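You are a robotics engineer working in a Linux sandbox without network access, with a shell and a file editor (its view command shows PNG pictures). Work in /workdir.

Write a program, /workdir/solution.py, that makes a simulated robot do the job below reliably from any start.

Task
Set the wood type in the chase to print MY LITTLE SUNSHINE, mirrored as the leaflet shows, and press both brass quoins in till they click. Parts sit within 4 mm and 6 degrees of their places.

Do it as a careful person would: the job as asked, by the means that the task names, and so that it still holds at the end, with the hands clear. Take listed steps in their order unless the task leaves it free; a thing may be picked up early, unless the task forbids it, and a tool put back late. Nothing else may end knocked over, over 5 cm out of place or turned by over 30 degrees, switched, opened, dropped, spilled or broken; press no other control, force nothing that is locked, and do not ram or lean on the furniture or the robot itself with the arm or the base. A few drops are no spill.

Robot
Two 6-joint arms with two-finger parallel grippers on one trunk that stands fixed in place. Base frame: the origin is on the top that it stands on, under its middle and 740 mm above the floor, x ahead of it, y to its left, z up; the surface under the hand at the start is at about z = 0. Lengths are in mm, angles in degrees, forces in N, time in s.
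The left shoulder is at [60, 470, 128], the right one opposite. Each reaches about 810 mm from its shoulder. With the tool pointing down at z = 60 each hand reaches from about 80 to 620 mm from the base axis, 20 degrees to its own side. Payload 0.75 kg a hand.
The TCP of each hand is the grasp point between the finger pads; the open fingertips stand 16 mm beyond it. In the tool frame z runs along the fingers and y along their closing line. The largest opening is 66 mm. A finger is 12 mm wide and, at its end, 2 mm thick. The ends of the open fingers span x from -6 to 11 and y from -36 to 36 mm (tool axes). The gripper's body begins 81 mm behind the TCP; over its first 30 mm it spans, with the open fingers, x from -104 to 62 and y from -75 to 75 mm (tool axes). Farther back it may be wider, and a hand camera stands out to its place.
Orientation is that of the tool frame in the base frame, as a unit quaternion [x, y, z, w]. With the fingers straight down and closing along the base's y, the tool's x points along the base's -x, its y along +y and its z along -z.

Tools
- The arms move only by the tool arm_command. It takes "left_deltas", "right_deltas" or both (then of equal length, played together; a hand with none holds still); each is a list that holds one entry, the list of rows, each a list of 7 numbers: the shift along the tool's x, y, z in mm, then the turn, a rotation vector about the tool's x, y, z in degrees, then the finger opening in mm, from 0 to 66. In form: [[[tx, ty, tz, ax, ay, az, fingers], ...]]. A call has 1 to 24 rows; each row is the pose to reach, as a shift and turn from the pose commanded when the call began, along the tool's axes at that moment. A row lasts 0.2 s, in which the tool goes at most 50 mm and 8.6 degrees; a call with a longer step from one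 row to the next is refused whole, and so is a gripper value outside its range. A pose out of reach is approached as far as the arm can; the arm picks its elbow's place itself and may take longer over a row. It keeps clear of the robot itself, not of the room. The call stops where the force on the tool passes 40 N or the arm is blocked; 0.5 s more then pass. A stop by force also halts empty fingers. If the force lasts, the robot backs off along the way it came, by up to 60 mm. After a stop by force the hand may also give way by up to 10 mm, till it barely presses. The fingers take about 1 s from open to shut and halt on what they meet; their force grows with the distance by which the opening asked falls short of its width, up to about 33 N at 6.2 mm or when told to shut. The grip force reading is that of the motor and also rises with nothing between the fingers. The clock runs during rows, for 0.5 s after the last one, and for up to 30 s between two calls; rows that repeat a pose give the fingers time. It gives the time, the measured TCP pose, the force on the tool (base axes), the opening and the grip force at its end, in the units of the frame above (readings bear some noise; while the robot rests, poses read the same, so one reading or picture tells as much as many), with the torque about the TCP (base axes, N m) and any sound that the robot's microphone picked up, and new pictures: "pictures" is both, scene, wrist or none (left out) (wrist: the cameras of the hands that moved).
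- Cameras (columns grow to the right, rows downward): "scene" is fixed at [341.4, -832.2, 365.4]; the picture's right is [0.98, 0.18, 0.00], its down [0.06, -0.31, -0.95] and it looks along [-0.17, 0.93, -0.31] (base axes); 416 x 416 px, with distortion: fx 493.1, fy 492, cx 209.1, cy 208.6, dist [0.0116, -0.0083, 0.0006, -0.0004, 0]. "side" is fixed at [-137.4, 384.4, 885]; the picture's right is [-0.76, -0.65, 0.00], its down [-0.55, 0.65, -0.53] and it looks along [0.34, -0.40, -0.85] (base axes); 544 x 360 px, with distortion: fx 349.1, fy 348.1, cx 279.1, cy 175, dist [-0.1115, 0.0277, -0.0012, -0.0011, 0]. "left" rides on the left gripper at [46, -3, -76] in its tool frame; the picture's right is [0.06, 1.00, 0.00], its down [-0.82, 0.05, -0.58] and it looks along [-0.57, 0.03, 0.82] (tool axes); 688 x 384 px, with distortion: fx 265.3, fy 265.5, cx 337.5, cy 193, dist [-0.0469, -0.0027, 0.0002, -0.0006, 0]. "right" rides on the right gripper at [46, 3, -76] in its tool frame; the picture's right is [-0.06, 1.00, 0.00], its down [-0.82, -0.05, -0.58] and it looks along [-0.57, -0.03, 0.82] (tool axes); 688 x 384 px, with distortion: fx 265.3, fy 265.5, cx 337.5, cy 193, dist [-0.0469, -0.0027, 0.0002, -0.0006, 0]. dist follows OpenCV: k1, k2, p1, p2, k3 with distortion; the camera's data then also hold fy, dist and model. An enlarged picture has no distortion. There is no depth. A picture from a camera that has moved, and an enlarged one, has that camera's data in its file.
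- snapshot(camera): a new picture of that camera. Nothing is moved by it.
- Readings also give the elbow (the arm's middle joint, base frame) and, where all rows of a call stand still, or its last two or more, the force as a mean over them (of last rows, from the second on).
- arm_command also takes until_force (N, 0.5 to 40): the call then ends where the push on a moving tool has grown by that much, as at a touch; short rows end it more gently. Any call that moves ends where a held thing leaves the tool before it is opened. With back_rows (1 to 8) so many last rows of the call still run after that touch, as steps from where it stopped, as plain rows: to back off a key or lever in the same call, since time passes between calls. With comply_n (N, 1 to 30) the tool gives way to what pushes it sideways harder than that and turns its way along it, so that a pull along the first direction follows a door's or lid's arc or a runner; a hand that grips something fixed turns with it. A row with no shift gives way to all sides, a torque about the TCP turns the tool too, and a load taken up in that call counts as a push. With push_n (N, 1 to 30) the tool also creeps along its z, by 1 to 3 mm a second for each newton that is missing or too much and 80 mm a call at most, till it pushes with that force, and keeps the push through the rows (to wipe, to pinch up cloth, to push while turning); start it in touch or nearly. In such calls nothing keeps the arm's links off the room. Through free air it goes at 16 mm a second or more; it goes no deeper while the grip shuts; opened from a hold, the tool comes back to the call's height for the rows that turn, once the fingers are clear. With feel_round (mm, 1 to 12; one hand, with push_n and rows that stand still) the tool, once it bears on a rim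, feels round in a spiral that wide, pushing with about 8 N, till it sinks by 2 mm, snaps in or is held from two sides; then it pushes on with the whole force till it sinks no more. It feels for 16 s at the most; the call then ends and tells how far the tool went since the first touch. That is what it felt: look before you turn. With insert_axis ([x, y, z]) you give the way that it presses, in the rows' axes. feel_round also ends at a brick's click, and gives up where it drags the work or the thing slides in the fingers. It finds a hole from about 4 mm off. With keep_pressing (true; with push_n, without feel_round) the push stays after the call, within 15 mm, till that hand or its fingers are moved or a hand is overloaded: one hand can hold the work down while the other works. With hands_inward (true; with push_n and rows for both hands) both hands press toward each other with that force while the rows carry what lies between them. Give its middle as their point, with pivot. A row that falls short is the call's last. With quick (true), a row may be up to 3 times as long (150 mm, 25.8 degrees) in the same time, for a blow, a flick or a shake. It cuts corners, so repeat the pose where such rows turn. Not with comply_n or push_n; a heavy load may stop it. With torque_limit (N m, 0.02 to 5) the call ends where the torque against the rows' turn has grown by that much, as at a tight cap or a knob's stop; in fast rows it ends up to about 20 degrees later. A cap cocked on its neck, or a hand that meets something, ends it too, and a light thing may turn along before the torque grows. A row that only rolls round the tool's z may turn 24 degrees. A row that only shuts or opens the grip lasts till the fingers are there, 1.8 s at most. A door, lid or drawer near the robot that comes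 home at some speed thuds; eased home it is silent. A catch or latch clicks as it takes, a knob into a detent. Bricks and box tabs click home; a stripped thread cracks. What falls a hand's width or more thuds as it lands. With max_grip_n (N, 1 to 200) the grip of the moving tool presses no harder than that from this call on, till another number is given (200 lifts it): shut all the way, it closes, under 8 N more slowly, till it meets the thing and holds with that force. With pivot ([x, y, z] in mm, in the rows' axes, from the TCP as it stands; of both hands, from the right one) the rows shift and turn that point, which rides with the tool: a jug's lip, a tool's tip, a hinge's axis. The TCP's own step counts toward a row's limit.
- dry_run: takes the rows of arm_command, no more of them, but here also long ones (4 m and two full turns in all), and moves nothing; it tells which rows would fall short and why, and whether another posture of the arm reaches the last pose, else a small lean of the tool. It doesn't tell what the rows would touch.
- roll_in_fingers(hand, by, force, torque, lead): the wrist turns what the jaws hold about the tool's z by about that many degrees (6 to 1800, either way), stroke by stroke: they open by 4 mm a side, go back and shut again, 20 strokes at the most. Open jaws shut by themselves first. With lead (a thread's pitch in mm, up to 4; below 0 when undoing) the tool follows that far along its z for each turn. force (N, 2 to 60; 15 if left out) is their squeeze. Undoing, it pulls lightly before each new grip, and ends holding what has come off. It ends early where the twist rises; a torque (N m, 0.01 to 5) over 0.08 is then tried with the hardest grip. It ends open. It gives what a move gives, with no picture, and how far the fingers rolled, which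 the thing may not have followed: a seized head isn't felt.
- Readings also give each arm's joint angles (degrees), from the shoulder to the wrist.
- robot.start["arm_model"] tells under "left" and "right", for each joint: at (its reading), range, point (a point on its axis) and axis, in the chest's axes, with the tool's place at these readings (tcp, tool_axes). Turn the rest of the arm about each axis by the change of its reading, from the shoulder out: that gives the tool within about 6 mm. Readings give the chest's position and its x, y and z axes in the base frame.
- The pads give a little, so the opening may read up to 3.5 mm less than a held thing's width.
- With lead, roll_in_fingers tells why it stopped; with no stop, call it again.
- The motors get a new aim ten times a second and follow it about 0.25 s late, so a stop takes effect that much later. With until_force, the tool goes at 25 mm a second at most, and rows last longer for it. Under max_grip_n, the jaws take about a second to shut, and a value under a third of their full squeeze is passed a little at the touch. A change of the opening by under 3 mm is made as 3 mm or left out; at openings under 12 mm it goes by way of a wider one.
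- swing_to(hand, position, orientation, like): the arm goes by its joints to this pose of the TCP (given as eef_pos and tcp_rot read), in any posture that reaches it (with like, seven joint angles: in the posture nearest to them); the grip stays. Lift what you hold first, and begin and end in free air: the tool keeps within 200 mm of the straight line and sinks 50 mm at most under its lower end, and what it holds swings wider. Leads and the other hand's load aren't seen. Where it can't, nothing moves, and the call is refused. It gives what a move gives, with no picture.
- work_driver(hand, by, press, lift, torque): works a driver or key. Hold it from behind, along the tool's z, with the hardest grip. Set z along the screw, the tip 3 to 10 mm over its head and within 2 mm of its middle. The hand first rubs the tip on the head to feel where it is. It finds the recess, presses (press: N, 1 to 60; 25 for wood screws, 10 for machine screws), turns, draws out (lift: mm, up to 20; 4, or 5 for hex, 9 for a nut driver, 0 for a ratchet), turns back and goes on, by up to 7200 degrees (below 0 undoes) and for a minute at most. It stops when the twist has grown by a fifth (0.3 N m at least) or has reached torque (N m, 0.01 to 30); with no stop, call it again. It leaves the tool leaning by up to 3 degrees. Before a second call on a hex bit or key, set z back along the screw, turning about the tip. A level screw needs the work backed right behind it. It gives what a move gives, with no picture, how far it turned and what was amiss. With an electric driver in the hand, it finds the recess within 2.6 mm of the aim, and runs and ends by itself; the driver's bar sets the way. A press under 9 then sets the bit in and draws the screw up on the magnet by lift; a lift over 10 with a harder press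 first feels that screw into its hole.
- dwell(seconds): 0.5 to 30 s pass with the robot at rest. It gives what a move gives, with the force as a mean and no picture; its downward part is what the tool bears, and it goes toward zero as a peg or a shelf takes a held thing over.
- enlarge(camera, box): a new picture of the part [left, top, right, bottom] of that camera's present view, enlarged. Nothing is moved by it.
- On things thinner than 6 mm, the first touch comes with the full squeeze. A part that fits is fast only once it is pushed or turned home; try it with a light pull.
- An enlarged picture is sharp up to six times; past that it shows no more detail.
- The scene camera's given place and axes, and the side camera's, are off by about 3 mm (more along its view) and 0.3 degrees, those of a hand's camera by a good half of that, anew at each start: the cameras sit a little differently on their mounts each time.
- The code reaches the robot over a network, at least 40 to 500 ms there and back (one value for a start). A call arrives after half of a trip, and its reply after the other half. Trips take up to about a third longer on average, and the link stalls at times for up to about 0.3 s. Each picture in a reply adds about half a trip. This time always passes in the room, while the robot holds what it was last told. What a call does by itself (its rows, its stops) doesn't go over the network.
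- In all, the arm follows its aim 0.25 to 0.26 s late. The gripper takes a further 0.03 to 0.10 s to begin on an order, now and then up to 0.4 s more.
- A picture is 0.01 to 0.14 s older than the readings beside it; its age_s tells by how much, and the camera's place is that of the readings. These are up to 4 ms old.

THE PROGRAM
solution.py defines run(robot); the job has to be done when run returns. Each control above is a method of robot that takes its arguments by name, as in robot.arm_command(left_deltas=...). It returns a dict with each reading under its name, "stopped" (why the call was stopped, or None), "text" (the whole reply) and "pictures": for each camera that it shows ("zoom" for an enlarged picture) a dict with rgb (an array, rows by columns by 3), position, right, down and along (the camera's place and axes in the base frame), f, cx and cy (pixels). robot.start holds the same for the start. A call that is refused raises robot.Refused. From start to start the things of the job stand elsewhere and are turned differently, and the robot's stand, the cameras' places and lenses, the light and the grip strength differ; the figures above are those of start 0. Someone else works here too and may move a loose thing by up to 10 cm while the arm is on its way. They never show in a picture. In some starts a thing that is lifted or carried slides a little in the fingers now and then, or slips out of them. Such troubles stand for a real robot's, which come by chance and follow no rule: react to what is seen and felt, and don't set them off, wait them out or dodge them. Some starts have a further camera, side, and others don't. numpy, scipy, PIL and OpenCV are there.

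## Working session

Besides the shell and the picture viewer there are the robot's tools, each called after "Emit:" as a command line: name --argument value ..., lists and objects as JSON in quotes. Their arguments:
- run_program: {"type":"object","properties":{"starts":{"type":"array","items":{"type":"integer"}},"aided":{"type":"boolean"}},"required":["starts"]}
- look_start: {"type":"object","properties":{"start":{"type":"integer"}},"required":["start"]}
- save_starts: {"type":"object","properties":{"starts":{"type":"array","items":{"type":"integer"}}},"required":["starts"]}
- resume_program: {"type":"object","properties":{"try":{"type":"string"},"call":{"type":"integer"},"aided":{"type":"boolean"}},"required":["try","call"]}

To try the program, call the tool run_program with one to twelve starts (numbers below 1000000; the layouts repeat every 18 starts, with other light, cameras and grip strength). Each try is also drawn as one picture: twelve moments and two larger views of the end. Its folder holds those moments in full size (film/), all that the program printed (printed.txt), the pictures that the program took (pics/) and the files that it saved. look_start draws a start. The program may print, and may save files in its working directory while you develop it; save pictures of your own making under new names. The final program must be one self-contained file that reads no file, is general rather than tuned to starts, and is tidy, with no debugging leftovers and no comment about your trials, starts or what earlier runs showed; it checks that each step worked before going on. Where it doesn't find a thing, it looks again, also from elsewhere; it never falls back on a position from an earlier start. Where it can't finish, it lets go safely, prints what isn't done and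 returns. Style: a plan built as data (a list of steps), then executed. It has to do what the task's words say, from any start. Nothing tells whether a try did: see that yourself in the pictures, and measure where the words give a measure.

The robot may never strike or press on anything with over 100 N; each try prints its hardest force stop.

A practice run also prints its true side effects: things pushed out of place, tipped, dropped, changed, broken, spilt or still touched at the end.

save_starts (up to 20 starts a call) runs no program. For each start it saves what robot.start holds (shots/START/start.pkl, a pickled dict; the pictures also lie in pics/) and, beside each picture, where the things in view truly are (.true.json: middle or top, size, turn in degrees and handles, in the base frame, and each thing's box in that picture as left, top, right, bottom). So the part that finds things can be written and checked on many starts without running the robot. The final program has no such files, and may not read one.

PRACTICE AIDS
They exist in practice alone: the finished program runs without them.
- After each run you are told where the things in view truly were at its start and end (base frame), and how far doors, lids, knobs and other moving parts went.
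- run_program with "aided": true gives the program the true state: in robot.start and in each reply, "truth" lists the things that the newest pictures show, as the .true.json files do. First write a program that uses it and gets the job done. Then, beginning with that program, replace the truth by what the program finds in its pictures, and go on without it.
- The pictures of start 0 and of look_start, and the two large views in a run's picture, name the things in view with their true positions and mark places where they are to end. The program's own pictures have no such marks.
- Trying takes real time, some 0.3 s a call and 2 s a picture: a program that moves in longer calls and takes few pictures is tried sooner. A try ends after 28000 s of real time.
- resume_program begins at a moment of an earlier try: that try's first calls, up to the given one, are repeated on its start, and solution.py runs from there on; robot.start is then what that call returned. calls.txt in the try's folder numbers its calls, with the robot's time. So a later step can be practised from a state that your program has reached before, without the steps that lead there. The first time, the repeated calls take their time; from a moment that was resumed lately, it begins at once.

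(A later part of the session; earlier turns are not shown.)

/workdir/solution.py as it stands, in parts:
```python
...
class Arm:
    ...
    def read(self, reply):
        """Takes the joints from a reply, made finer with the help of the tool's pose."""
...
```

View /workdir/dev/final_views.png

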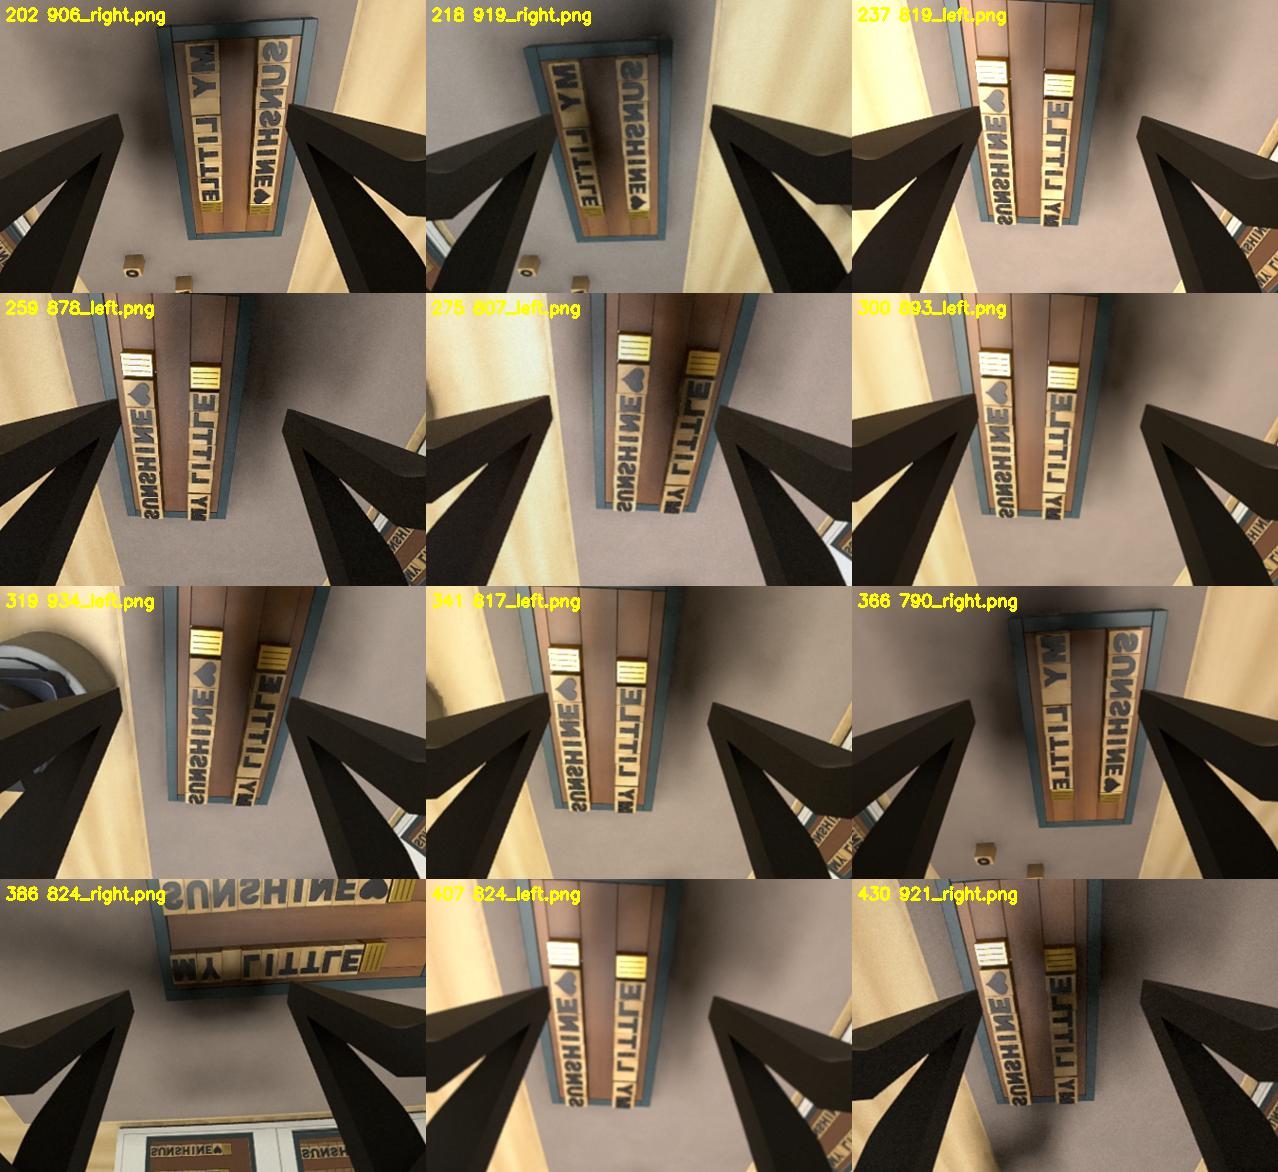

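```bash
cd /workdir && ls -l solution.py && python -c "import ast;ast.parse(open('solution.py').read());print('parses')" && wc -l solution.py && grep -nE "open\(|pickle|imread|imwrite|np\.load|np\.save|truth|TODO|DEBUG" solution.py; grep -nE "^(import|from) |^def run" solution.py
```

```text
-rw-r--r-- 1 agent agent 104836 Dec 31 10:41 solution.py
parses
2128 solution.py
3:import contextlib
4:import copy
5:import itertools
6:from collections import Counter, namedtuple
7:from functools import cached_property
9:import cv2
10:import numpy as np
11:from numpy.lib.stride_tricks import sliding_window_view
12:from scipy.spatial.transform import Rotation
2119:def run(robot):
```

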